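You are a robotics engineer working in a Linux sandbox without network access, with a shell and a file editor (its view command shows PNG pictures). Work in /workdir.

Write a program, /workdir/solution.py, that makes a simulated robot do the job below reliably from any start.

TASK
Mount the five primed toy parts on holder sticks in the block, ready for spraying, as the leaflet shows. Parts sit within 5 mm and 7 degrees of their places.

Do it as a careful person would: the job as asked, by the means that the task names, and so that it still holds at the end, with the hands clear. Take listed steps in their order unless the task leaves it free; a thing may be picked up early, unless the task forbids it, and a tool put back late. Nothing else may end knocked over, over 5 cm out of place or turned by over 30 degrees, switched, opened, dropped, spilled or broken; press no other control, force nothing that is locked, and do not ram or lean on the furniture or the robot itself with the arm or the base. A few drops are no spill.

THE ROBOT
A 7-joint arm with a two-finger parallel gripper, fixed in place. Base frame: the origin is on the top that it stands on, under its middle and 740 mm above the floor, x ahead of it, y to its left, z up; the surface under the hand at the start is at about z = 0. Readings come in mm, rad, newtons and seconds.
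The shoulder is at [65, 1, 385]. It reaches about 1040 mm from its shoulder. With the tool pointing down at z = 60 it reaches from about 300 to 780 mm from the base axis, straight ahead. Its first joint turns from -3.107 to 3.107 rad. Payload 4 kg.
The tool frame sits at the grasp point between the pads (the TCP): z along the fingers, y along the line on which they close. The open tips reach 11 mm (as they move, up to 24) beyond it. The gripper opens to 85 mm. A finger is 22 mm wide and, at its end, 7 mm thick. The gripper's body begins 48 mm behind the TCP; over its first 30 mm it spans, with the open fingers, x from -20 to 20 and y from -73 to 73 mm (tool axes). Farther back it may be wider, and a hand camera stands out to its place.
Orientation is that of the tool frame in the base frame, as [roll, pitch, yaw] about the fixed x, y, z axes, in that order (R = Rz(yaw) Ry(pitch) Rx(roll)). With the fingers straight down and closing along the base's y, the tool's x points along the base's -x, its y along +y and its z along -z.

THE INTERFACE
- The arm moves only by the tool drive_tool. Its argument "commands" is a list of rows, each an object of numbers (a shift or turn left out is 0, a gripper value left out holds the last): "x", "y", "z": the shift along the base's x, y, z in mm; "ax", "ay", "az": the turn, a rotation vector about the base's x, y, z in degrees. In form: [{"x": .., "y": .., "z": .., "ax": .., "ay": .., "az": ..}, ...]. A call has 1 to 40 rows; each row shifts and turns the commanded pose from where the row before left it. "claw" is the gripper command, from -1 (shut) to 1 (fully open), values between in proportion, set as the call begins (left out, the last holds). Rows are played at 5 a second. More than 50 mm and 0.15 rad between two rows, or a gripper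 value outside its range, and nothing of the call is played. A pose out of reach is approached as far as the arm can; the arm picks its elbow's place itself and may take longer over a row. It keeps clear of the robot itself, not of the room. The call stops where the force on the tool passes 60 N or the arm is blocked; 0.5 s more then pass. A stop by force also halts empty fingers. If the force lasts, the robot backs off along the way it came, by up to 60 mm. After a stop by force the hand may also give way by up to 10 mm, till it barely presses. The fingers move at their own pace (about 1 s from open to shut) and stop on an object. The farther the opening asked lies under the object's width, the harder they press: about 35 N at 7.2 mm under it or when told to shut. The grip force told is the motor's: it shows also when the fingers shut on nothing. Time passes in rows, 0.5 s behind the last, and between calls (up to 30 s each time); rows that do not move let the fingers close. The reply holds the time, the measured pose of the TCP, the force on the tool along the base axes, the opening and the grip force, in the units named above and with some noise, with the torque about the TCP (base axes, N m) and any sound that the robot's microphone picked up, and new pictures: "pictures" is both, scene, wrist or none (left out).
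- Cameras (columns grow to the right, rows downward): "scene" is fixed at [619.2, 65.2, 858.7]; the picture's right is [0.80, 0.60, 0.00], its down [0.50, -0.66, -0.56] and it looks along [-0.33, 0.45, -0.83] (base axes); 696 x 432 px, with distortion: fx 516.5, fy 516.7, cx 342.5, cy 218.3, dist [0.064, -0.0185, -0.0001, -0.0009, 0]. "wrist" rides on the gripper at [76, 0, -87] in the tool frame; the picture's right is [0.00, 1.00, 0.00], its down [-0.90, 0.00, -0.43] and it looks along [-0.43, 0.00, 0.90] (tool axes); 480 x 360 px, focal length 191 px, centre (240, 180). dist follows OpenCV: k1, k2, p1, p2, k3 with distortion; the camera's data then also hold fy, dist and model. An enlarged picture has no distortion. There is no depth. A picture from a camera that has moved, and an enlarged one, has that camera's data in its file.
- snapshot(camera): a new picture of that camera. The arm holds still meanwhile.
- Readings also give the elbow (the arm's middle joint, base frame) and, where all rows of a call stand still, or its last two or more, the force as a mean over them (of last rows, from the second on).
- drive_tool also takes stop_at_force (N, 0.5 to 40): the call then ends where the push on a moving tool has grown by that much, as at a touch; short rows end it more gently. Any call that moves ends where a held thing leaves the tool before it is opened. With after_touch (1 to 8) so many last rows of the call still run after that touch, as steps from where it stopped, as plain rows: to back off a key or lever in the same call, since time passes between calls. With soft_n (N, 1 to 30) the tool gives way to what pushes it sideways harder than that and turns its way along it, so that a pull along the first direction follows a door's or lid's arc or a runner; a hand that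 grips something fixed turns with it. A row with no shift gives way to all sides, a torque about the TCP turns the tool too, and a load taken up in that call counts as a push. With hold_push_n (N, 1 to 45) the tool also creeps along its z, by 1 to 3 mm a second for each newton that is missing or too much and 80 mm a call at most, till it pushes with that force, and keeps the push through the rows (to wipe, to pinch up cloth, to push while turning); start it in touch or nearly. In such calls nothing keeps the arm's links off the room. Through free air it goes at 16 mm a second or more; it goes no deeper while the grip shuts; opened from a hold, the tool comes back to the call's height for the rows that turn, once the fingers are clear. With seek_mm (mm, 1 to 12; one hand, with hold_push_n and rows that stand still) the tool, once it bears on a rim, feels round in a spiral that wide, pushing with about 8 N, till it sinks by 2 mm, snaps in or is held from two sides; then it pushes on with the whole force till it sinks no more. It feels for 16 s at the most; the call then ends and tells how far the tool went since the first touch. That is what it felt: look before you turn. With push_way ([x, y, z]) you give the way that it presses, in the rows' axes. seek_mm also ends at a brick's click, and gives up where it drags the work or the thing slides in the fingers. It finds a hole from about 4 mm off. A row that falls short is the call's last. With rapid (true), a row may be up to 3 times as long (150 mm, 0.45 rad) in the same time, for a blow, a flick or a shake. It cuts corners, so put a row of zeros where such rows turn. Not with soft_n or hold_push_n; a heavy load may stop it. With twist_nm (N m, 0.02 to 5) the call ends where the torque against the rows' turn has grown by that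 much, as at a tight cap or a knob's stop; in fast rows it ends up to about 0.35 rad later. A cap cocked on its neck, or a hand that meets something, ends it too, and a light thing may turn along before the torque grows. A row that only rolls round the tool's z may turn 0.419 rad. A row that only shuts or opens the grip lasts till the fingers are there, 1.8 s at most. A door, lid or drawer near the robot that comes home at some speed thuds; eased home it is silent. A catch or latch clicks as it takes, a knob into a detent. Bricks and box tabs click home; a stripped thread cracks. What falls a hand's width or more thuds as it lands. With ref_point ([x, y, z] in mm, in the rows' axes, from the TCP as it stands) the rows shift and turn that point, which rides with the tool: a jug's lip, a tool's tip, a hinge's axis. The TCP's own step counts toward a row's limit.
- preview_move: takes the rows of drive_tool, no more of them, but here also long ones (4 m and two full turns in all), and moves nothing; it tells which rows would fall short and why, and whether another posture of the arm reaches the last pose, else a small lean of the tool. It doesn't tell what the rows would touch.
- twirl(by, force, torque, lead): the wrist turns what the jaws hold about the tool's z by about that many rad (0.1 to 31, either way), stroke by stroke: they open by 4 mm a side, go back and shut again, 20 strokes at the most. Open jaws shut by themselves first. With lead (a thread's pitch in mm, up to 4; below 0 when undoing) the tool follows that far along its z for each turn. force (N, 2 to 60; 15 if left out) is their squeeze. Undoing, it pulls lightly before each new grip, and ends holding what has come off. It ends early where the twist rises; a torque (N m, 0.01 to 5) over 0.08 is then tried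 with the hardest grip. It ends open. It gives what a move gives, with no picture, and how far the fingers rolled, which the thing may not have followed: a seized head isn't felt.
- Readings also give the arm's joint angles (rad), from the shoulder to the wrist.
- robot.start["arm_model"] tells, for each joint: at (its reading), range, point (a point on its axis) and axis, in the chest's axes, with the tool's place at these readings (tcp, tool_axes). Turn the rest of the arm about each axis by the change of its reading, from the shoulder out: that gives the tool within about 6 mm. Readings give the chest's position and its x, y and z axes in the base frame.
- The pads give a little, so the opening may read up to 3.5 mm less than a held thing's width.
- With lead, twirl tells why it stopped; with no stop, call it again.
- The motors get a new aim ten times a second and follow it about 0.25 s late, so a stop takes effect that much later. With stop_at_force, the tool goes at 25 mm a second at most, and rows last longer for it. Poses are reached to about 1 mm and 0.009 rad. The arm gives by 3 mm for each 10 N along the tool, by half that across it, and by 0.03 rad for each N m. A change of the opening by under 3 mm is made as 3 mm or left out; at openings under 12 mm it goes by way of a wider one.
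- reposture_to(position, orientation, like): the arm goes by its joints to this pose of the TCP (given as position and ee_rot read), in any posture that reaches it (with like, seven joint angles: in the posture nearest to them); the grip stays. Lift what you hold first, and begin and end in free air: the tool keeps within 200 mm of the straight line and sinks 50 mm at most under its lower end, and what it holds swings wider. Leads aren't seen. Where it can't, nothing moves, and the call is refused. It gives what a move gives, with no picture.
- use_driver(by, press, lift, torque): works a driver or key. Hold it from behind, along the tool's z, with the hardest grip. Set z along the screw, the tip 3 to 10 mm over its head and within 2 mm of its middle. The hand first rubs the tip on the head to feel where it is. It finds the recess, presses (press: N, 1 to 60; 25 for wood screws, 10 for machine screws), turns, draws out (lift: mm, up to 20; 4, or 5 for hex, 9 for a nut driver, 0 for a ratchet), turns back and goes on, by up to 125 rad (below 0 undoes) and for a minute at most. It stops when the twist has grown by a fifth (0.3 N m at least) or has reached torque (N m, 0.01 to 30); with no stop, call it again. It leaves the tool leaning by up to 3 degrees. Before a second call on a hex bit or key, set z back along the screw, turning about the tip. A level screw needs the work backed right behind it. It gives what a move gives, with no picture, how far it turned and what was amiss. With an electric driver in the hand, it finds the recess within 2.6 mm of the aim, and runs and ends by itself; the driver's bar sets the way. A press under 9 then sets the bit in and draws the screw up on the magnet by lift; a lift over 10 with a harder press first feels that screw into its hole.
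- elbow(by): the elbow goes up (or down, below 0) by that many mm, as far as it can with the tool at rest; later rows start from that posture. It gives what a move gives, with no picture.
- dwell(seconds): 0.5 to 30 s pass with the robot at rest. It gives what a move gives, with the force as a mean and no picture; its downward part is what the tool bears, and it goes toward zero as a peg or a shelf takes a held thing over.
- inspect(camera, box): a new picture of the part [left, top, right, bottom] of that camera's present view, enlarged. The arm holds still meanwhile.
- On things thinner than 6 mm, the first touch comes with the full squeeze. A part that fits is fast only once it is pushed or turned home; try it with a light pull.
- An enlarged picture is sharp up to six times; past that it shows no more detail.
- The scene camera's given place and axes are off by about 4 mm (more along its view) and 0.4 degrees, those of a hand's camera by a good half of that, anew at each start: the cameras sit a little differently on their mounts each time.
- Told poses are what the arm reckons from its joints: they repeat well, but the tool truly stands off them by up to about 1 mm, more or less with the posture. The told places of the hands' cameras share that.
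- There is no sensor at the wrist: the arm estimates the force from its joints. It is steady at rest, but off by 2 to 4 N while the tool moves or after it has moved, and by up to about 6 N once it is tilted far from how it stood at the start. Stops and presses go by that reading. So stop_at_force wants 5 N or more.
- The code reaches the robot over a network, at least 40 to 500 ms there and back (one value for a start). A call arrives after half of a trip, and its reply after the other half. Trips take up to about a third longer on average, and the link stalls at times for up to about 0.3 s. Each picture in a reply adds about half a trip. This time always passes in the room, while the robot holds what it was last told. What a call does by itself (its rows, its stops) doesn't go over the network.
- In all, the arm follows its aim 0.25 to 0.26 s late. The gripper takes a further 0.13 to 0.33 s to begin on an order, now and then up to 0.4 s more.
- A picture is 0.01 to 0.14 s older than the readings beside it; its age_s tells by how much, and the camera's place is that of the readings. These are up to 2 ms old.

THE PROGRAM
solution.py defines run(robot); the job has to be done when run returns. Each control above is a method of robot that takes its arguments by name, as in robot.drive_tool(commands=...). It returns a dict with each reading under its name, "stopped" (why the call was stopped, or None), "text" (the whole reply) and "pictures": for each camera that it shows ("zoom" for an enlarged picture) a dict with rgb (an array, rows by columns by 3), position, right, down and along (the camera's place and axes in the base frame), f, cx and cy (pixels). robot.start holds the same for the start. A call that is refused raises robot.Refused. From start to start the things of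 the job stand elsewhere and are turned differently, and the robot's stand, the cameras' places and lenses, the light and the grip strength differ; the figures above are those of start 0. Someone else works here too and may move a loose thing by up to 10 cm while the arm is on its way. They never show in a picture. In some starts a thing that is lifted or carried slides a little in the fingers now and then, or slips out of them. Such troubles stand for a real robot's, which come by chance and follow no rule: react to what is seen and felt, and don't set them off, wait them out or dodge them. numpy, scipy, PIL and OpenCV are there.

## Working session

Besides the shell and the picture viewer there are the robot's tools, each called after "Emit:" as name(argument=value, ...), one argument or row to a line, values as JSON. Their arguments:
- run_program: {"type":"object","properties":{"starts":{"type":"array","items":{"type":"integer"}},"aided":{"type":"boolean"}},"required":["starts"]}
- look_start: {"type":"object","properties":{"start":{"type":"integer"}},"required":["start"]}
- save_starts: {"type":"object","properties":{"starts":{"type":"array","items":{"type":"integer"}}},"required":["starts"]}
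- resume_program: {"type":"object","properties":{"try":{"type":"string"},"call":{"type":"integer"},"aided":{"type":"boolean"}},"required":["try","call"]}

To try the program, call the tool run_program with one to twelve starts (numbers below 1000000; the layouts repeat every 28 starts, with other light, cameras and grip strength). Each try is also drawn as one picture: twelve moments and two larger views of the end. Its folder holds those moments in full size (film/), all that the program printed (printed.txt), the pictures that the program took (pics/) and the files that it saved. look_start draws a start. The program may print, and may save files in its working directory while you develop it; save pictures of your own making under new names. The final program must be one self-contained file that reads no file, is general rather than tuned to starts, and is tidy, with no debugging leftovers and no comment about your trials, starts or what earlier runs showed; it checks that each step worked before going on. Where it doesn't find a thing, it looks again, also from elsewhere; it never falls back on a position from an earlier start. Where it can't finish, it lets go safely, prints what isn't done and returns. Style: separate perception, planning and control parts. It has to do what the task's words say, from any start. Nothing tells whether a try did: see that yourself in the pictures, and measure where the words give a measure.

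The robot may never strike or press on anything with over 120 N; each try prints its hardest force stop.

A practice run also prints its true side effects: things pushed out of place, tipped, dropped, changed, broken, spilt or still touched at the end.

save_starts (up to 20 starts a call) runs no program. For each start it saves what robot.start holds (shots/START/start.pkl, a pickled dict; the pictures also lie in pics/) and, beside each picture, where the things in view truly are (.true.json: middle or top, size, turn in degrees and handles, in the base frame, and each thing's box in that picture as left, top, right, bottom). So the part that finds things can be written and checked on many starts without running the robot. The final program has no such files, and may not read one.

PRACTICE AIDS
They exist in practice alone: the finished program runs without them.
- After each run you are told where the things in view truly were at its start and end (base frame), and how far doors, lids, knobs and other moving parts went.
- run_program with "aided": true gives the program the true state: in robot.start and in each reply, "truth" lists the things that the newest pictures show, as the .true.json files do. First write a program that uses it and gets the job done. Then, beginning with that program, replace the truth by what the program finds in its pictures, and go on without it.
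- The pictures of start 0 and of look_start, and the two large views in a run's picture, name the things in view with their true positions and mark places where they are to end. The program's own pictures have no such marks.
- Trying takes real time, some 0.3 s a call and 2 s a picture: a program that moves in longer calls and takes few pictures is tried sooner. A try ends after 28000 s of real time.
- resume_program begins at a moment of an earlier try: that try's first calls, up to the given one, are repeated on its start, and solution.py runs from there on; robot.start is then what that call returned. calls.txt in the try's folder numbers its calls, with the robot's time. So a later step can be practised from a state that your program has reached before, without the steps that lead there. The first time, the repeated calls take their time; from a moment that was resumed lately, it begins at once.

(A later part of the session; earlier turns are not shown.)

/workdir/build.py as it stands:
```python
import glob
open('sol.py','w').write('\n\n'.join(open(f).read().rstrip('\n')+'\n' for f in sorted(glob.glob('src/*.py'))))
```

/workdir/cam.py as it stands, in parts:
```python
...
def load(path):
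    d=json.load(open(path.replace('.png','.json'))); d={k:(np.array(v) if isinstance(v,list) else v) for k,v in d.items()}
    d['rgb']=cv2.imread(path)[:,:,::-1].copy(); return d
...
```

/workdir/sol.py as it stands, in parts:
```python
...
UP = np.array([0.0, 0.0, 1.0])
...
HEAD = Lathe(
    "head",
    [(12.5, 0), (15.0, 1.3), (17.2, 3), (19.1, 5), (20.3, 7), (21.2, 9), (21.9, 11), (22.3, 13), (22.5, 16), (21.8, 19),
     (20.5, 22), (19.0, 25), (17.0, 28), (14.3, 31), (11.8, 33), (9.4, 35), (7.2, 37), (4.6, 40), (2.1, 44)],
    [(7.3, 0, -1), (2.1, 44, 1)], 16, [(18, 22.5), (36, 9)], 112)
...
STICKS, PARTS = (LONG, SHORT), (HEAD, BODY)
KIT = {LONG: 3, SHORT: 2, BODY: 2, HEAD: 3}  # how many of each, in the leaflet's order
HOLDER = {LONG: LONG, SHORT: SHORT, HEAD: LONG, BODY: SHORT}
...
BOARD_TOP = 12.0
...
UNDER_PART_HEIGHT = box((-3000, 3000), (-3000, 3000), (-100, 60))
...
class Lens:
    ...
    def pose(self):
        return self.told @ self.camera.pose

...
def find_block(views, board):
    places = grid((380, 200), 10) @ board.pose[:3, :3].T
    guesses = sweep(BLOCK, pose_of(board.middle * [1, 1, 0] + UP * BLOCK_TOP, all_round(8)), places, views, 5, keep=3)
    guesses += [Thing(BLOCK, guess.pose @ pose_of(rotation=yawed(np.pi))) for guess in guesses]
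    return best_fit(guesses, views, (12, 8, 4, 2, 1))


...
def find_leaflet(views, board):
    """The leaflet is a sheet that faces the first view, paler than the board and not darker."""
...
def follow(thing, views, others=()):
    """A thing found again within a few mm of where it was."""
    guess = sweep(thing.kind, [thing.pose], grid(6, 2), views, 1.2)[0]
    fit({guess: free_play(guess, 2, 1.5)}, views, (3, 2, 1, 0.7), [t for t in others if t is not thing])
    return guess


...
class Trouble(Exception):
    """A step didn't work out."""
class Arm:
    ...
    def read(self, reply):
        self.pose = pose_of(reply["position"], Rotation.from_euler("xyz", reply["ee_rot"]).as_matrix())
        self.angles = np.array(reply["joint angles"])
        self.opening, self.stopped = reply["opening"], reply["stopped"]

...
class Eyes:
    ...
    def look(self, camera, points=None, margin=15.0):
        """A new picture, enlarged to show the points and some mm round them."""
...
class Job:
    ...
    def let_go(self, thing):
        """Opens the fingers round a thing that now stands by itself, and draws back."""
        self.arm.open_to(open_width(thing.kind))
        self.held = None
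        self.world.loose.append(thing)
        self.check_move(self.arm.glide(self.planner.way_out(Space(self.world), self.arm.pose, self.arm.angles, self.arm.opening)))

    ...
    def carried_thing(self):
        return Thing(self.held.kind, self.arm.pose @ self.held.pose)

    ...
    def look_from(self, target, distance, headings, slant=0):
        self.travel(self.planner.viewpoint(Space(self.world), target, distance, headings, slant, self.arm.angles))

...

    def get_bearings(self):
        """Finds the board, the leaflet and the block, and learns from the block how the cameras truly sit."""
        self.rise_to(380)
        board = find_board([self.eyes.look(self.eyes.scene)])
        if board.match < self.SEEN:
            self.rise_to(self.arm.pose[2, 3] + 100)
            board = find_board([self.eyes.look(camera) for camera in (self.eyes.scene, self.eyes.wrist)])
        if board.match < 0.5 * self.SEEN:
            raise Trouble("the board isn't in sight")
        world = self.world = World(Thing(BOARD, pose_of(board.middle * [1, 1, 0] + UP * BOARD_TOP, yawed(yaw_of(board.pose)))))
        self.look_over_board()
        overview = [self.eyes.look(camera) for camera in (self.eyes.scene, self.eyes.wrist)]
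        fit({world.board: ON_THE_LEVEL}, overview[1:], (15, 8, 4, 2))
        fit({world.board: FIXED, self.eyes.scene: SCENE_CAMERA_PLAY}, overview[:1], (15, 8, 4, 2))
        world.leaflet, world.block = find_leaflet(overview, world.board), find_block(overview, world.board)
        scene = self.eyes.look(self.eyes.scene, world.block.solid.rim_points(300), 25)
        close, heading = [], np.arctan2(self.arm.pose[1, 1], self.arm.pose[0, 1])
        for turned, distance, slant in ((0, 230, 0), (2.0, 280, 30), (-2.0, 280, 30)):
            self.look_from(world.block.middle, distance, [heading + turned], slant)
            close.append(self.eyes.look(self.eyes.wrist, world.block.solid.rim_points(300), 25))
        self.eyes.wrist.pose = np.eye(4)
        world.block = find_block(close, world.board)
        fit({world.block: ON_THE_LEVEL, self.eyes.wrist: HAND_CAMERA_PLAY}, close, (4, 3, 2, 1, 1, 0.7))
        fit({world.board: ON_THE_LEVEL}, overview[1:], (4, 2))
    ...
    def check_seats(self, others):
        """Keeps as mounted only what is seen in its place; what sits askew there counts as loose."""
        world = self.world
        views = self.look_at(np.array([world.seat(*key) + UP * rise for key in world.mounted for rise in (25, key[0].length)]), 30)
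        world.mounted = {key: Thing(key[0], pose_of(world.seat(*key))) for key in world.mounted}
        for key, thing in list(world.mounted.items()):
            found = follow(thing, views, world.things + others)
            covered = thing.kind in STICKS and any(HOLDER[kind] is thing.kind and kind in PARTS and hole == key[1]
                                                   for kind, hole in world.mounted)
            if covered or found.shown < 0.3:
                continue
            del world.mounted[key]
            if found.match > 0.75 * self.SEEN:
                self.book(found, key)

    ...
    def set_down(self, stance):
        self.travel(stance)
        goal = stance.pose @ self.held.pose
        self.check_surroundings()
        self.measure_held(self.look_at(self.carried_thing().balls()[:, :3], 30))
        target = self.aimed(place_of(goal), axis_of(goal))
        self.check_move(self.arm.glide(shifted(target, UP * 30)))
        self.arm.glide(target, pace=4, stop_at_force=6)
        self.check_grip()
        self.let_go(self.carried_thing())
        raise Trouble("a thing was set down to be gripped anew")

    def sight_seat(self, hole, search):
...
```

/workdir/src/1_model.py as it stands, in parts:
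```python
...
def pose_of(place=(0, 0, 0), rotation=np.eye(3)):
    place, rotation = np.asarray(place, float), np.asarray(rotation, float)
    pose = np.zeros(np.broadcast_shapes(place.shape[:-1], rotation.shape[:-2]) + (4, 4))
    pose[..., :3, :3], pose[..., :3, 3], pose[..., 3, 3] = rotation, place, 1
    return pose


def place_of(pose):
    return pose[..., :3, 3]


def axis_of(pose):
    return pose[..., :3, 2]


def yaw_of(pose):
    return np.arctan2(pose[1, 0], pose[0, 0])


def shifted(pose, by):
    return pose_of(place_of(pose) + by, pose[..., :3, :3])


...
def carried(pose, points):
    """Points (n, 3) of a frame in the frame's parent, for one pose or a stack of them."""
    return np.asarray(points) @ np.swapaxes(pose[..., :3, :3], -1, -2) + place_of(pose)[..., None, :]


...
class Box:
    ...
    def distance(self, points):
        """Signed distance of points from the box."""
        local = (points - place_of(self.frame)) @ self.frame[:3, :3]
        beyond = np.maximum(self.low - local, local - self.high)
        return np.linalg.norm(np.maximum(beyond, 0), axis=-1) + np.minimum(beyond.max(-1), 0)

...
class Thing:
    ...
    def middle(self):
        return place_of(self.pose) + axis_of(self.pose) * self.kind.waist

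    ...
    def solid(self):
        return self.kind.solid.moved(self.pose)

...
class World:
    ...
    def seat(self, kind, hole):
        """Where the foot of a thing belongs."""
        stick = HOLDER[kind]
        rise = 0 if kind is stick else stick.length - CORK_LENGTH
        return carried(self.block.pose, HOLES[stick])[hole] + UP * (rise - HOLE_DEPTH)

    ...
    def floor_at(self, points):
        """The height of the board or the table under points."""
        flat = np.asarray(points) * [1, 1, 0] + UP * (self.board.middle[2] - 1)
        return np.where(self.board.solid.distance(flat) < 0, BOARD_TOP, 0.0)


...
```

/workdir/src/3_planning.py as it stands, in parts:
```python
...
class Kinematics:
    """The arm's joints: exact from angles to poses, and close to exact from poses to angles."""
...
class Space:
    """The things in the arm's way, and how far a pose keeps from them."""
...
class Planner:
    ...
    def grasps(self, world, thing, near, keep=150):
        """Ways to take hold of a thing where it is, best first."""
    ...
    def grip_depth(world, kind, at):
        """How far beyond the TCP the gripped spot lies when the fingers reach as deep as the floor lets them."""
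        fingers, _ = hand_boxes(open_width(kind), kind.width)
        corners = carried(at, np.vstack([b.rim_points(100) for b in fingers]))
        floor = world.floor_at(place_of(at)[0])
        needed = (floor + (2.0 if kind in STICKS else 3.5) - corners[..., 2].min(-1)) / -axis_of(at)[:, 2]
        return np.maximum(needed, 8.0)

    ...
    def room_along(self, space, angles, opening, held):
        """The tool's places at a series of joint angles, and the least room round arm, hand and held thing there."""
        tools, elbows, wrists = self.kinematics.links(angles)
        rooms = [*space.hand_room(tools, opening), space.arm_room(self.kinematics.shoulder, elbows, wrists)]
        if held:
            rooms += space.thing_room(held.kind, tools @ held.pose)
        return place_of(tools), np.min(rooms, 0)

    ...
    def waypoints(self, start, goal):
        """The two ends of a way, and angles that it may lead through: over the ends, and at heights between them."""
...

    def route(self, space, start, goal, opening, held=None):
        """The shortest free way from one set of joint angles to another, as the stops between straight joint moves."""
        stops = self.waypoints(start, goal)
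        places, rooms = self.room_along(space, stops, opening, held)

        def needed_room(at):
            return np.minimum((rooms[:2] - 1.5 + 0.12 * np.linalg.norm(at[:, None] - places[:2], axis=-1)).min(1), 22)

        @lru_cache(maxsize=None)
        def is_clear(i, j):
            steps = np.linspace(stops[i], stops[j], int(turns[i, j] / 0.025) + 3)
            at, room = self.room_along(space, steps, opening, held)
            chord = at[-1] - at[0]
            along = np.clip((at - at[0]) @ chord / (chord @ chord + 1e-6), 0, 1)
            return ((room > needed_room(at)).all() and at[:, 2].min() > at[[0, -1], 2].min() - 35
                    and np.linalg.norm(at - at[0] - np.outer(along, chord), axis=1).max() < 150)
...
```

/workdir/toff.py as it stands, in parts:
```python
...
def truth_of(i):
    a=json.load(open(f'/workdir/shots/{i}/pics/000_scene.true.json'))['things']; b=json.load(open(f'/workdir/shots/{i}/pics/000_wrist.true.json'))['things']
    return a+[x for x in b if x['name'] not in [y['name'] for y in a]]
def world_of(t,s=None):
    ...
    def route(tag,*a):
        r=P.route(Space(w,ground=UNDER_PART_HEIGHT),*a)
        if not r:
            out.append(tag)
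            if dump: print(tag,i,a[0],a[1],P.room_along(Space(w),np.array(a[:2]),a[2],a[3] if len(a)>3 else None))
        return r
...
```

```bash
cd /workdir; cat > my/d2.py <<'EOF'
import sys; sys.path.insert(0,'/workdir')
from toff import *
s=pickle.load(open(f'/workdir/shots/0/start.pkl','rb')); K=Kinematics(s); P=Planner(K,s['pictures']['scene']['position']); w=world_of(truth_of(0),s)
for k in STICKS:
    for h in range(KIT[k]): w.mounted[k,h]=Thing(k,pose_of(w.seat(k,h)))
w.loose=[t for t in w.loose if t.kind in PARTS]
a=np.array([1.45,0.76,0,1.85,0.86,0.56,1.12]); b=np.array([1.07,1.17,0,.89,0,1.08,1.55])
sp=Space(w,ground=UNDER_PART_HEIGHT); st=P.waypoints(a,b); pl,r=P.room_along(sp,st,54,None)
print(np.c_[st,pl,r]); print(P.route(sp,a,b,54))
for j in (2,3,4):
  print(P.room_along(sp,np.linspace(st[0],st[j],8),54,None)[1])
s=pickle.load(open(f'/workdir/shots/24/start.pkl','rb')); K=Kinematics(s); P=Planner(K,s['pictures']['scene']['position']); w=world_of(truth_of(24),s)
h=[t for t in w.loose if t.kind is HEAD][2]; w.loose=[h]
print(h.middle,len(P.grasps(w,h,a)))
w.leaflet.pose=shifted(w.leaflet.pose,[-300,0,0]); print([(g.stance.cost.round(1),axis_of(g.stance.pose),g.stance.pose[:3,1]) for g in P.grasps(w,h,a)[::15]])
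EOF
python3 my/d2.py
```

```text
[[  1.45   0.76   0.     1.85   0.86   0.56   1.12 241.6  470.78 138.14  21.22]
 [  1.07   1.17   0.     0.89   0.     1.08   1.55 378.48 584.07  91.62  10.9 ]
 [  1.42   0.69  -0.05   1.83   0.81   0.64   1.2  241.6  470.78 173.14  28.71]
 [  1.37   0.59  -0.12   1.79   0.73   0.77   1.31 241.6  470.78 228.14  49.25]
 [  1.31   0.46  -0.2    1.67   0.62   0.99   1.49 241.6  470.78 318.14  56.07]
 [  1.07   1.12  -0.     0.88   0.     1.14   1.55 378.48 584.07 126.62  40.42]
 [  1.07   1.06  -0.     0.83   0.     1.25   1.55 378.48 584.07 181.62  52.87]
 [  1.07   0.99   0.     0.68  -0.     1.46   1.55 378.48 584.07 271.62  78.04]
 [  1.46   0.63   0.01   1.9    0.86   0.56   1.12 241.6  470.78 190.    37.98]
 [  1.47   0.51   0.02   1.94   0.86   0.56   1.12 241.6  470.78 240.    38.97]
 [  1.47   0.36   0.02   1.98   0.86   0.56   1.12 241.6  470.78 300.    39.35]
 [  1.48   0.23   0.03   1.99   0.86   0.56   1.12 241.6  470.78 360.    41.08]
 [  1.48   0.09   0.03   1.99   0.86   0.56   1.12 241.6  470.78 430.    40.19]
 [  1.48  -0.06   0.03   1.95   0.86   0.56   1.12 241.6  470.78 520.    41.23]
 [  1.32   0.9    0.     1.53   0.57   0.73   1.26 303.56 509.65 122.09  -4.33]
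 [  1.33   0.86   0.     1.55   0.57   0.73   1.26 303.56 509.65 140.     3.27]
 [  1.33   0.75   0.01   1.6    0.57   0.73   1.26 303.56 509.65 190.    22.83]
 [  1.34   0.64   0.01   1.64   0.57   0.73   1.26 303.56 509.65 240.    52.26]
 [  1.34   0.51   0.02   1.67   0.57   0.73   1.26 303.56 509.65 300.    52.53]
 [  1.35   0.39   0.03   1.68   0.57   0.73   1.26 303.56 509.65 360.    52.46]
 [  1.35   0.27   0.03   1.68   0.57   0.73   1.26 303.56 509.65 430.    53.32]
 [  1.35   0.14   0.03   1.64   0.57   0.73   1.26 303.56 509.65 520.    54.  ]
 [  1.2    1.03   0.     1.21   0.29   0.91   1.41 346.34 543.68 102.48  -1.4 ]
 [  1.2    0.95   0.     1.25   0.29   0.91   1.41 346.34 543.68 140.     7.01]
 [  1.2    0.85   0.01   1.3    0.29   0.91   1.41 346.34 543.68 190.    33.02]
 [  1.2    0.75   0.01   1.34   0.29   0.91   1.41 346.34 543.68 240.    64.1 ]
 [  1.21   0.64   0.01   1.37   0.29   0.91   1.41 346.34 543.68 300.    64.73]
 [  1.21   0.53   0.01   1.38   0.29   0.91   1.41 346.34 543.68 360.    64.44]
 [  1.21   0.42   0.02   1.38   0.29   0.91   1.41 346.34 543.68 430.    65.02]
 [  1.21   0.3    0.02   1.34   0.29   0.91   1.41 346.34 543.68 520.    65.57]
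 [  1.07   1.07  -0.     0.95   0.     1.08   1.55 378.48 584.07 140.    42.92]
 [  1.07   0.97  -0.01   1.     0.     1.08   1.55 378.48 584.07 190.    55.24]
 [  1.06   0.88  -0.01   1.03   0.     1.08   1.55 378.48 584.07 240.    77.06]
 [  1.06   0.77  -0.01   1.06   0.     1.08   1.55 378.48 584.07 300.    75.97]
 [  1.06   0.68  -0.01   1.08   0.     1.08   1.55 378.48 584.07 360.    75.36]
 [  1.06   0.57  -0.02   1.08   0.     1.08   1.55 378.48 584.07 430.    75.28]
 [  1.06   0.46  -0.02   1.04   0.     1.08   1.55 378.48 584.07 520.    76.01]]
[array([ 1.42,  0.69, -0.05,  1.83,  0.81,  0.64,  1.2 ]), array([1.2 , 0.75, 0.01, 1.34, 0.29, 0.91, 1.41]), array([1.07, 1.17, 0.  , 0.89, 0.  , 1.08, 1.55])]
[21.22 22.27 22.59 23.7  24.03 24.88 26.47 28.71]
[21.22 22.79 24.43 29.81 38.37 46.58 47.9  49.25]
[21.22 23.33 37.12 46.71 49.01 51.45 54.01 56.07]
[246. 748.  28.] 0
[]
```

```bash
cd /workdir; cat > ed.py <<'EOF'
def sub(path,a,b):
    path='/workdir/src/'+{'m':'1_model','v':'2_perception','p':'3_planning','c':'4_control','j':'5_job'}[path]+'.py' if len(path)==1 else path
    s=open(path).read(); assert s.count(a)==1,(s.count(a),path,a); open(path,'w').write(s.replace(a,b))
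def between(path,a,b,new):
    path='/workdir/src/'+{'m':'1_model','v':'2_perception','p':'3_planning','c':'4_control','j':'5_job'}[path]+'.py' if len(path)==1 else path
    s=open(path).read(); assert s.count(a)==1,(s.count(a),a); i=s.index(a); j=s.index(b,i+1) if b else len(s); open(path,'w').write(s[:i]+new+s[j:])
EOF
python3 - <<'EOF'
from ed import *
sub('m','''        """The height of the board or the table under points."""
        flat = np.asarray(points) * [1, 1, 0] + UP * (self.board.middle[2] - 1)
        return np.where(self.board.solid.distance(flat) < 0, BOARD_TOP, 0.0)''','''        """The height of the board under or close by points, else that of the table."""
        return np.where(self.board.solid.distance(points * [1, 1, 0] + UP * BOARD_TOP / 2) < 7, BOARD_TOP, 0.0)''')
sub('p','''        floor = world.floor_at(place_of(at)[0])
        needed = (floor + (2.0 if kind in STICKS else 3.5) - corners[..., 2].min(-1)) / -axis_of(at)[:, 2]
        return np.maximum(needed, 8.0)''','''        too_low = world.floor_at(corners) + (2.0 if kind in STICKS else 3.5) - corners[..., 2]
        return np.maximum(too_low.max(-1) / -axis_of(at)[:, 2], 8.0)''')
sub('p','''    def route(self, space, start, goal, opening, held=None):
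        """The shortest free way from one set of joint angles to another, as the stops between straight joint moves."""
''','''    def route(self, space, start, goal, opening, held=None):
        """A free way from one set of joint angles to another, as the stops between straight joint moves."""
        routes = (self.shortest_route(space, start, goal, opening, held, margin) for margin in (22, 12, 5))
        return next(filter(None, routes), None)

    def shortest_route(self, space, start, goal, opening, held, margin):
        """Keeps a margin from all things, or less near an end that has less."""
''')
sub('p','''            return np.minimum((rooms[:2] - 1.5 + 0.12 * np.linalg.norm(at[:, None] - places[:2], axis=-1)).min(1), 22)''',
'''            from_ends = np.linalg.norm(at[:, None] - places[:2], axis=-1)
            return np.minimum((rooms[:2] - 1.5 + from_ends * margin / 180).min(1), margin)''')
# leaflet from more views
sub('j','''        world.leaflet, world.block = find_leaflet(overview, world.board), find_block(overview, world.board)
''','''        world.leaflet = find_leaflet(overview + [self.look_aside(side) for side in (-1, 1)], world.board)
        world.block = find_block(overview, world.board)
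''')
sub('j','''    def get_bearings(self):''','''    def look_aside(self, side):
        board = self.world.board
        self.look_from(carried(board.pose, [(0, 220 * side, 60)])[0], 450, yaw_of(board.pose) + np.array([0, np.pi]), 15)
        return self.eyes.look(self.eyes.wrist)

    def get_bearings(self):''')
sub('j','''        self.let_go(self.carried_thing())
        raise Trouble("a thing was set down to be gripped anew")
''','''        self.let_go(self.carried_thing())
''')
sub('j','''            found = follow(thing, views, world.things + others)
            covered = thing.kind in STICKS and any(HOLDER[kind] is thing.kind and kind in PARTS and hole == key[1]
                                                   for kind, hole in world.mounted)
            if covered or found.shown < 0.3:
                continue
''','''            if any(kind in PARTS and (HOLDER[kind], hole) == key for kind, hole in world.mounted):
                continue
            found = follow(thing, views, world.things + others)
            if found.shown < 0.3:
                continue
''')
EOF
python3 build.py; export OMP_NUM_THREADS=1 OPENBLAS_NUM_THREADS=1; (python3 toff.py 0 3 > my/plan_a.txt 2>&1 &); python3 toff.py 12 24 8 ; sleep 5; cat my/plan_a.txt
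```

```text
12 40s L0:1.9+1.9(15/75) L1:2.9+2.0(15/75) L2:3.9+2.3(10/80) S0:2.7+2.7(20/70) S1:2.8+3.4(15/75) B0:0.4+0.7(20/20) B1:0.5+0.9(30/30) H0:0.3+0.3(20/20) H1:0.4+1.1(20/20) H2:3.2+3.0(50/86)
24 20s L2:0.9+0.9(30/60) L1:0.7+0.9(35/55) L0:1.4+1.3(25/65) S1:1.5+1.3(50/40) S0:1.6+1.0(50/40) B1:0.3+0.2(30/30) B0:0.5+0.4(30/30) H2:0.7+0.4(10/10) H1:0.5+0.6(10/10) H0:1.3+0.6(30/30)
8 24s L0:0.9+1.0(35/55) L1:1.0+0.9(40/50) L2:1.3+0.5(50/40) S0:1.2+1.3(45/45) S1:2.0+1.2(50/40) B0:0.4+0.8(10/10) B1:0.2+1.0(10/10) H0:0.3+0.2(10/10) H1:0.4+0.6(20/20) H2:3.0+2.1(50/68)
0 30s L0:1.2+1.0(30/60) L1:2.7+0.6(60/30) L2:4.6+3.5(22/75) S0:1.8+1.4(45/45) S1:4.2+1.1(65/25) B0:0.4+0.2(0/0) B1:0.4+1.0(30/30) H0:0.4+0.5(20/20) H1:0.4+0.8(0/0) H2:0.2+0.3(10/10)
3 47s L0:1.4+2.0(15/75) L1:2.9+2.2(10/80) L2:5.2+2.7(9/85) S0:3.1+4.4(20/70) S1:5.2+5.6(22/75) B0:0.8+0.9(20/20) B1:2.2+2.1(50/57) H0:0.2+0.5(10/10) H1:0.2+0.8(10/10) H2:0.2+0.3(10/10)
```

Emit:
run_program(
  starts=[27,3,8,15],
)

```text
start 27: the program ran to its end; ended at 879 s after 558 calls; force stops 0; side effects: none; picture: runs/021_start27/film.png
truly, at the start (base frame, mm): stick block middle [594.0, -10.0, 32.0], turned 145.0 degrees; long holder stick middle [524.0, -168.0, 25.0], turned 135.0 degrees; long holder stick middle [457.0, -99.0, 25.0], turned 135.0 degrees; long holder stick middle [389.0, -31.0, 25.0], turned 135.0 degrees; short holder stick middle [504.0, -120.0, 25.0], turned 135.0 degrees; short holder stick middle [437.0, -52.0, 25.0], turned 135.0 degrees; primed toy head middle [913.0, 292.0, 17.0], turned 16.0 degrees; primed toy head middle [707.0, 264.0, 34.0], turned -28.0 degrees; primed toy head middle [727.0, 183.0, 34.0], turned 159.0 degrees; primed toy body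 middle [717.0, 43.0, 37.0], turned 109.0 degrees; primed toy body middle [585.0, 209.0, 37.0], turned -2.0 degrees; spraying stand leaflet middle [338.0, 235.0, 133.0], turned 42.0 degrees; work board middle [603.0, 51.0, 12.0], turned 45.0 degrees
truly, at the end (base frame, mm): stick block middle [592.0, 1.0, 32.0], turned 145.0 degrees; long holder stick middle [522.0, 23.0, 87.0], turned -110.0 degrees; long holder stick middle [637.0, -57.0, 87.0], turned 114.0 degrees; long holder stick middle [579.0, -15.0, 87.0], turned 161.0 degrees; short holder stick middle [576.0, 40.0, 68.0], turned 100.0 degrees; short holder stick middle [633.0, 0.0, 68.0], turned 129.0 degrees; primed toy head middle [521.0, 22.0, 152.0], turned -135.0 degrees; primed toy head middle [579.0, -13.0, 152.0], turned -127.0 degrees; primed toy head middle [638.0, -58.0, 152.0], turned 140.0 degrees; primed toy body middle [576.0, 39.0, 117.0], turned 97.0 degrees; primed toy body middle [632.0, 3.0, 116.0], turned -21.0 degrees; work board middle [604.0, 51.0, 12.0], turned 45.0 degrees; spraying stand leaflet middle [338.0, 235.0, 133.0], turned 42.0 degrees
Trouble: no long stick can be gripped; Trouble: the seat of the short stick isn't where it was; Trouble: the head sits askew; Trouble: no long stick can be gripped; Not mounted: 1 x long stick, 1 x head [1115s]

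start 3: the program ran to its end; ended at 530 s after 404 calls; force stops 0; side effects: none; picture: runs/021_start3/film.png
truly, at the start (base frame, mm): stick block middle [504.0, -43.0, 32.0], turned 94.0 degrees; long holder stick middle [767.0, -78.0, 25.0], turned -135.0 degrees; long holder stick middle [699.0, -146.0, 25.0], turned -135.0 degrees; long holder stick middle [632.0, -214.0, 25.0], turned -135.0 degrees; short holder stick middle [720.0, -99.0, 25.0], turned -135.0 degrees; short holder stick middle [652.0, -167.0, 25.0], turned -135.0 degrees; primed toy head middle [515.0, 234.0, 34.0], turned 168.0 degrees; primed toy head middle [368.0, 291.0, 34.0], turned -31.0 degrees; primed toy head middle [617.0, 98.0, 34.0], turned 159.0 degrees; primed toy body middle [301.0, 181.0, 37.0], turned -20.0 degrees; primed toy body middle [377.0, 398.0, 17.0], turned -114.0 degrees; work board middle [548.0, 0.0, 12.0], turned 135.0 degrees
truly, at the end (base frame, mm): stick block middle [504.0, -43.0, 32.0], turned 94.0 degrees; long holder stick middle [478.0, 26.0, 87.0], turned 129.0 degrees; long holder stick middle [482.0, -44.0, 87.0], turned 145.0 degrees; long holder stick middle [486.0, -114.0, 87.0], turned 134.0 degrees; short holder stick middle [524.0, -7.0, 68.0], turned 83.0 degrees; short holder stick middle [529.0, -76.0, 68.0], turned 76.0 degrees; primed toy head middle [482.0, -44.0, 152.0], turned 149.0 degrees; primed toy head middle [477.0, 26.0, 152.0], turned -31.0 degrees; primed toy head middle [486.0, -113.0, 152.0], turned -112.0 degrees; primed toy body middle [529.0, -76.0, 117.0], turned -60.0 degrees; primed toy body middle [524.0, -7.0, 117.0], turned -113.0 degrees; work board middle [548.0, 0.0,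 12.0], turned 135.0 degrees; spraying stand leaflet middle [353.0, -240.0, 133.0], turned 141.0 degrees
All five parts are mounted. [674s]

start 8: the program ran to its end; ended at 457 s after 258 calls; force stops 0; side effects: none; picture: runs/021_start8/film.png
truly, at the start (base frame, mm): stick block middle [567.0, 49.0, 32.0], turned -91.0 degrees; long holder stick middle [489.0, -207.0, 25.0], turned 133.0 degrees; long holder stick middle [423.0, -138.0, 25.0], turned 133.0 degrees; long holder stick middle [357.0, -68.0, 25.0], turned 133.0 degrees; short holder stick middle [470.0, -159.0, 25.0], turned 133.0 degrees; short holder stick middle [404.0, -90.0, 25.0], turned 133.0 degrees; primed toy head middle [802.0, 109.0, 34.0], turned -171.0 degrees; primed toy head middle [894.0, 236.0, 17.0], turned 132.0 degrees; primed toy head middle [736.0, 210.0, 34.0], turned -131.0 degrees; primed toy body middle [691.0, -60.0, 37.0], turned 0.0 degrees; primed toy body middle [711.0, 101.0, 37.0], turned 41.0 degrees; work board middle [573.0, 10.0, 12.0], turned 43.0 degrees
truly, at the end (base frame, mm): stick block middle [564.0, 61.0, 32.0], turned -94.0 degrees; long holder stick middle [582.0, -10.0, 87.0], turned -139.0 degrees; long holder stick middle [591.0, 130.0, 87.0], turned -51.0 degrees; long holder stick middle [587.0, 59.0, 87.0], turned -109.0 degrees; short holder stick middle [586.0, -117.0, 19.0], turned 93.0 degrees; short holder stick middle [545.0, 97.0, 68.0], turned -113.0 degrees; primed toy head middle [802.0, 109.0, 34.0], turned -171.0 degrees; primed toy head middle [894.0, 236.0, 17.0], turned 132.0 degrees; primed toy head middle [736.0, 210.0, 34.0], turned -131.0 degrees; primed toy body middle [691.0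, -60.0, 37.0], turned 0.0 degrees; primed toy body middle [711.0, 101.0, 37.0], turned 41.0 degrees; work board middle [573.0, 10.0, 12.0], turned 43.0 degrees; spraying stand leaflet middle [424.0, 246.0, 133.0], turned 43.0 degrees
Trouble: the seat of the short stick isn't where it was; Trouble: the block isn't in sight; Trouble: the block isn't in sight; Trouble: the block isn't in sight; Not mounted: 1 x short stick, 2 x body, 3 x head [639s]

start 15: the program ran to its end; ended at 377 s after 202 calls; force stops 0; side effects: batch stick3 is still touched; picture: runs/021_start15/film.png
truly, at the start (base frame, mm): stick block middle [273.0, 337.0, 32.0], turned 33.0 degrees; long holder stick middle [388.0, 162.0, 25.0], turned -179.0 degrees; long holder stick middle [292.0, 160.0, 25.0], turned -179.0 degrees; long holder stick middle [196.0, 159.0, 25.0], turned -179.0 degrees; short holder stick middle [340.0, 180.0, 25.0], turned -179.0 degrees; short holder stick middle [244.0, 179.0, 25.0], turned -179.0 degrees; primed toy head middle [423.0, 415.0, 34.0], turned -89.0 degrees; primed toy head middle [313.0, 677.0, 34.0], turned 8.0 degrees; primed toy head middle [401.0, 694.0, 34.0], turned 84.0 degrees; primed toy body middle [207.0, 514.0, 37.0], turned -112.0 degrees; primed toy body middle [195.0, 596.0, 37.0], turned -41.0 degrees; work board middle [285.0, 370.0, 12.0], turned 91.0 degrees
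truly, at the end (base frame, mm): stick block middle [242.0, 368.0, 281.0], turned 52.0 degrees; long holder stick middle [220.0, 426.0, 348.0], turned -67.0 degrees; long holder stick middle [188.0, 386.0, 299.0], turned -60.0 degrees; long holder stick middle [157.0, 347.0, 250.0], turned 120.0 degrees; short holder stick middle [225.0, 369.0, 344.0], turned -43.0 degrees; short holder stick middle [244.0, 177.0, 25.0], turned 180.0 degrees; primed toy head middle [422.0, 416.0, 34.0], turned -89.0 degrees; primed toy head middle [313.0, 677.0, 34.0], turned 8.0 degrees; primed toy head middle [400.0, 694.0, 34.0], turned 84.0 degrees; primed toy body middle [207.0, 515.0, 37.0], turned -112.0 degrees; primed toy body middle [195.0, 597.0, 37.0], turned -41.0 degrees; work board middle [285.0, 371.0, 12.0], turned 91.0 degrees; spraying stand leaflet middle [-28.0, 429.0, 133.0], turned 104.0 degrees
Trouble: the seat of the short stick isn't where it was; Trouble: the block isn't in sight; Trouble: the block isn't in sight; Trouble: the block isn't in sight; Trouble: no pose of the arm is free for the next step; Not mounted: 2 x short stick, 2 x body, 3 x head [572s]
```

```bash
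cd /workdir; grep -n -B22 -A6 "seat of the short" runs/021_start15/log.txt | cut -c1-250; echo; grep -n -B22 -A8 "seat of the short" runs/021_start8/log.txt | cut -c1-250
```

```text
75-  353   push True foot-seat [ 0.3 -0.5  0.3] F [0.6, -2.8, 0.4]
76-  355     find_held long @[201.4 317.1 103.3]t0.1m0.64s0.9 moved [-0.   0.   0.4] 0.3deg per view [[0.62, 0.21], [0.64, 0.71]] o037_find_held
77-  357    #142 drive_tool t270 [195.0, 332.9, 122.7] open 25.7 F [0.5, -2.7, 0.5]  
78-  361     follow long @[201.2 317.2 102.1]t0.3m0.71s1.6 moved [-0.3 -0.4  0.1] 0.3deg per view [[0.73, 0.83], [0.69, 0.8]] o038_follow
79-  361   book True [-0.3 -0.4  0.1] 0.3
80-  361 PRINT Mounted a long stick.
81-  361 fetch short stick
82-  367    #146 drive_tool t277 [183.2, 359.2, 174.7] open 25.7 F [1.3, -1.0, -1.1]  
83-  372   travel cost 1.8 tilt 50 [-0.23  1.04 -0.    2.35  1.57 -0.85  0.33]
84-  376     follow short@[338.9 183.9  25. ]t90.1m0.60s1.8 moved [-0.   0.   0.2] 0.9deg per view [[0.6, 0.85], [0.6, 1.0]] o039_follow
85-  380    #157 drive_tool t295 [338.7, 174.4, 38.5] open 7.7 F [-2.6, 0.2, -0.6]  
86-  384     find_held short@[338.8 184.4  90. ]t90.1m0.60s0.4 moved [-0.5  0.1  0.6] 0.5deg per view [[0.44, 0.22], [0.76, 0.21]] o040_find_held
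87-  385 mount 1 
88-  397   travel cost 1.6 tilt 40 [ 0.41  0.85 -0.03  1.93 -0.93  0.85 -0.5 ]
89-  402     find_held short@[313.  338.8 124.9]t0.7m0.51s0.4 moved [ 0.1 -0.6  0.3] 0.7deg per view [[0.62, 0.22], [0.27, 0.15]] o041_find_held
90-  402     joint short@[313.  338.9 124.2]t0.6m0.58s0.4 d[ 0.   0.1 -0.7]0.1 | block@[272.6 337.3  51.7]t0.1m0.63s1.2 d[ 0.5 -0.3 -0.3]0.0 | scene d[ 0.3  0.6 -0. ]0.0 o042_joint
91-  406     joint short@[313.5 338.3  96.5]t0.3m0.54s0.4 d[-0.2  0.1 -0.3]0.1 | block@[272.5 337.   51.5]t0.1m0.63s1.1 d[-0.1 -0.3 -0.1]0.1 | scene d[ 0.1  0.6 -0.1]0.0 o043_joint
92-  415   push True foot-seat [ 0.  -0.2  0.1] F [-1.9, 0.8, -0.2]
93-  418     find_held short@[320.9 328.9  90.4]t48.6m0.41s0.3 moved [ 7.  -8.7 20.4] 48.8deg per view [[0.55, 0.21], [0.11, 0.13]] o044_find_held
94-  434    #179 drive_tool t326 [318.1, 337.3, 91.6] open 7.9 F [1.7, -8.3, 18.5]  
95-  438     find_held short@[321.9 333.1 100.5]t8.3m0.21s0.9 moved [0.5 0.1 0.4] 1.1deg per view [[0.47, 0.23], [0.12, 0.63]] o045_find_held
96-  438     joint short@[321.7 332.8 100.4]t7.9m0.22s0.9 d[ 0.3 -0.5  0.4]0.6 | block@[272.1 337.1  51.5]t0.1m-0.03s0.6 d[-0.4  0.1  0. ]0.0 | scene d[-0.6 -0.1 -0.1]0.0 o046_joint
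97:  438 PRINT Trouble: the seat of the short stick isn't where it was
98-  438 survey
99-  456   travel cost 0.6 tilt 12 [ 1.26  0.23 -0.04  1.77  0.25  1.09 -1.4 ]
100-  480     find_block block@[ 80.2 454.1  52. ]t0.0m0.07s1.9  o047_find_block
101-  480 PRINT Trouble: the block isn't in sight
102-  480 survey
103-  501   travel cost 0.0 tilt 12 [ 1.26  0.23 -0.04  1.77  0.25  1.09 -1.4 ]

98-  399 PRINT Mounted a short stick.
99-  399 fetch short stick
100-  405    #181 drive_tool t310 [521.9, 55.8, 135.5] open 25.5 F [-1.6, 0.9, -1.5]  
101-  413   travel cost 1.7 tilt 45 [-0.9   0.97  0.01  2.    1.82 -0.82 -0.23]
102-  416     follow short@[ 472.3 -157.3   25.3]t89.9m0.60s1.8 moved [-0.1 -0.2  0.3] 0.1deg per view [[0.62, 0.87], [0.58, 0.95]] o047_follow
103-  421    #194 drive_tool t332 [466.6, -162.6, 39.5] open 7.6 F [-0.4, -0.6, -0.1]  
104-  426     find_held short@[ 471.3 -158.3   90.4]t90.3m0.46s0.4 moved [-0.3 -0.7  0.4] 0.5deg per view [[0.33, 0.2], [0.52, 0.17]] o048_find_held
105-  426 mount 1 
106-  443   travel cost 3.5 tilt 45 [-0.4   0.84  0.02  2.24 -1.97  0.78 -0.08]
107-  447     find_held short@[544.6  14.6 127. ]t0.8m0.64s0.8 moved [ 0.2 -0.7 -1.6] 0.6deg per view [[0.58, 0.22], [0.66, 0.53]] o049_find_held
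108-  447     joint short@[544.9  14.7 126.8]t0.7m0.58s0.8 d[ 0.3  0.2 -0.3]0.1 | block@[566.5  49.1  52.2]t0.1m0.59s1.1 d[-0.   0.4 -0.3]0.0 | scene d[0.3 0.1 0.3]0.0 o050_joint
109-  452     joint short@[544.4  14.1  97. ]t0.2m0.56s0.7 d[-0.  -0.2  0.2]0.4 | block@[566.7  48.8  52.2]t0.1m0.60s1.1 d[ 0.2 -0.3 -0. ]0.0 | scene d[0.5 0.4 0.3]0.0 o051_joint
110-  456    #210 drive_tool t355 [533.5, 4.9, 95.6] open 7.6 F [-1.6, -1.4, -1.2] stopped in row 5: the force on the tool changed by as much as was aske 
111-  456   push False foot-seat [ 0.  -0.2 13.4] F [-1.6, -1.4, -1.2]
112-  460     find_held short@[543.8  14.3  96.9]t0.3m0.55s0.8 moved [-0.5  0.1  0.3] 0.2deg per view [[0.68, 0.23], [0.5, 0.52]] o052_find_held
113-  460     joint short@[544.   14.4  96.6]t0.2m0.53s0.8 d[ 0.2  0.2 -0.3]0.2 | block@[566.3  49.   52.3]t0.1m0.60s1.1 d[-0.4  0.1  0.1]0.0 | scene d[0.2 0.2 0.2]0.0 o053_joint
114-  467    #218 drive_tool t362 [533.3, 5.2, 95.8] open 7.6 F [-1.4, -0.2, 0.5] stopped in row 5: the force on the tool changed by as much as was aske 
115-  498    #219 drive_tool t373 [529.7, 18.3, 76.6] open 7.6 F [-3.4, -0.1, 7.1]  the tool went since the first touch: [-4.1, 13.2, -0.1]
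116-  498   push True foot-seat [-3.4 13.3 -5.7] F [-3.4, -0.1, 7.1]
117-  500     find_held short@[540.   27.2  68.7]t0.1m0.47s0.5 moved [-0.4 -0.1  0.7] 0.4deg per view [[-0.02, 0.02], [0.5, 0.5]] o054_find_held
118-  506     find_held short@[544.2  12.5  98.4]t0.3m0.58s0.7 moved [-0.1 -0.4  0.6] 0.3deg per view [[0.56, 0.18], [0.57, 0.53]] o055_find_held
119-  507     joint short@[543.8  12.1  98.7]t0.3m0.58s0.7 d[-0.4 -0.4  0.3]0.1 | block@[566.   49.7  52. ]t0.1m0.10s1.1 d[-0.3  0.7 -0.3]0.2 | scene d[-0.4 -0.   0. ]0.0 o056_joint
120:  507 PRINT Trouble: the seat of the short stick isn't where it was
121-  507 survey
122-  516   travel cost 0.7 tilt 12 [ 0.23  0.36  0.    1.59  0.21  1.09 -1.12]
123-  537     find_block block@[405.7 126.9  52. ]t0.0m0.13s1.8  o057_find_block
124-  537 PRINT Trouble: the block isn't in sight
125-  537 survey
126-  552   travel cost 0.0 tilt 12 [ 0.23  0.36  0.01  1.59  0.21  1.09 -1.12]
127-  574     find_block block@[405.3 127.5  52. ]t0.0m0.11s1.8  o058_find_block
128-  574 PRINT Trouble: the block isn't in sight
```

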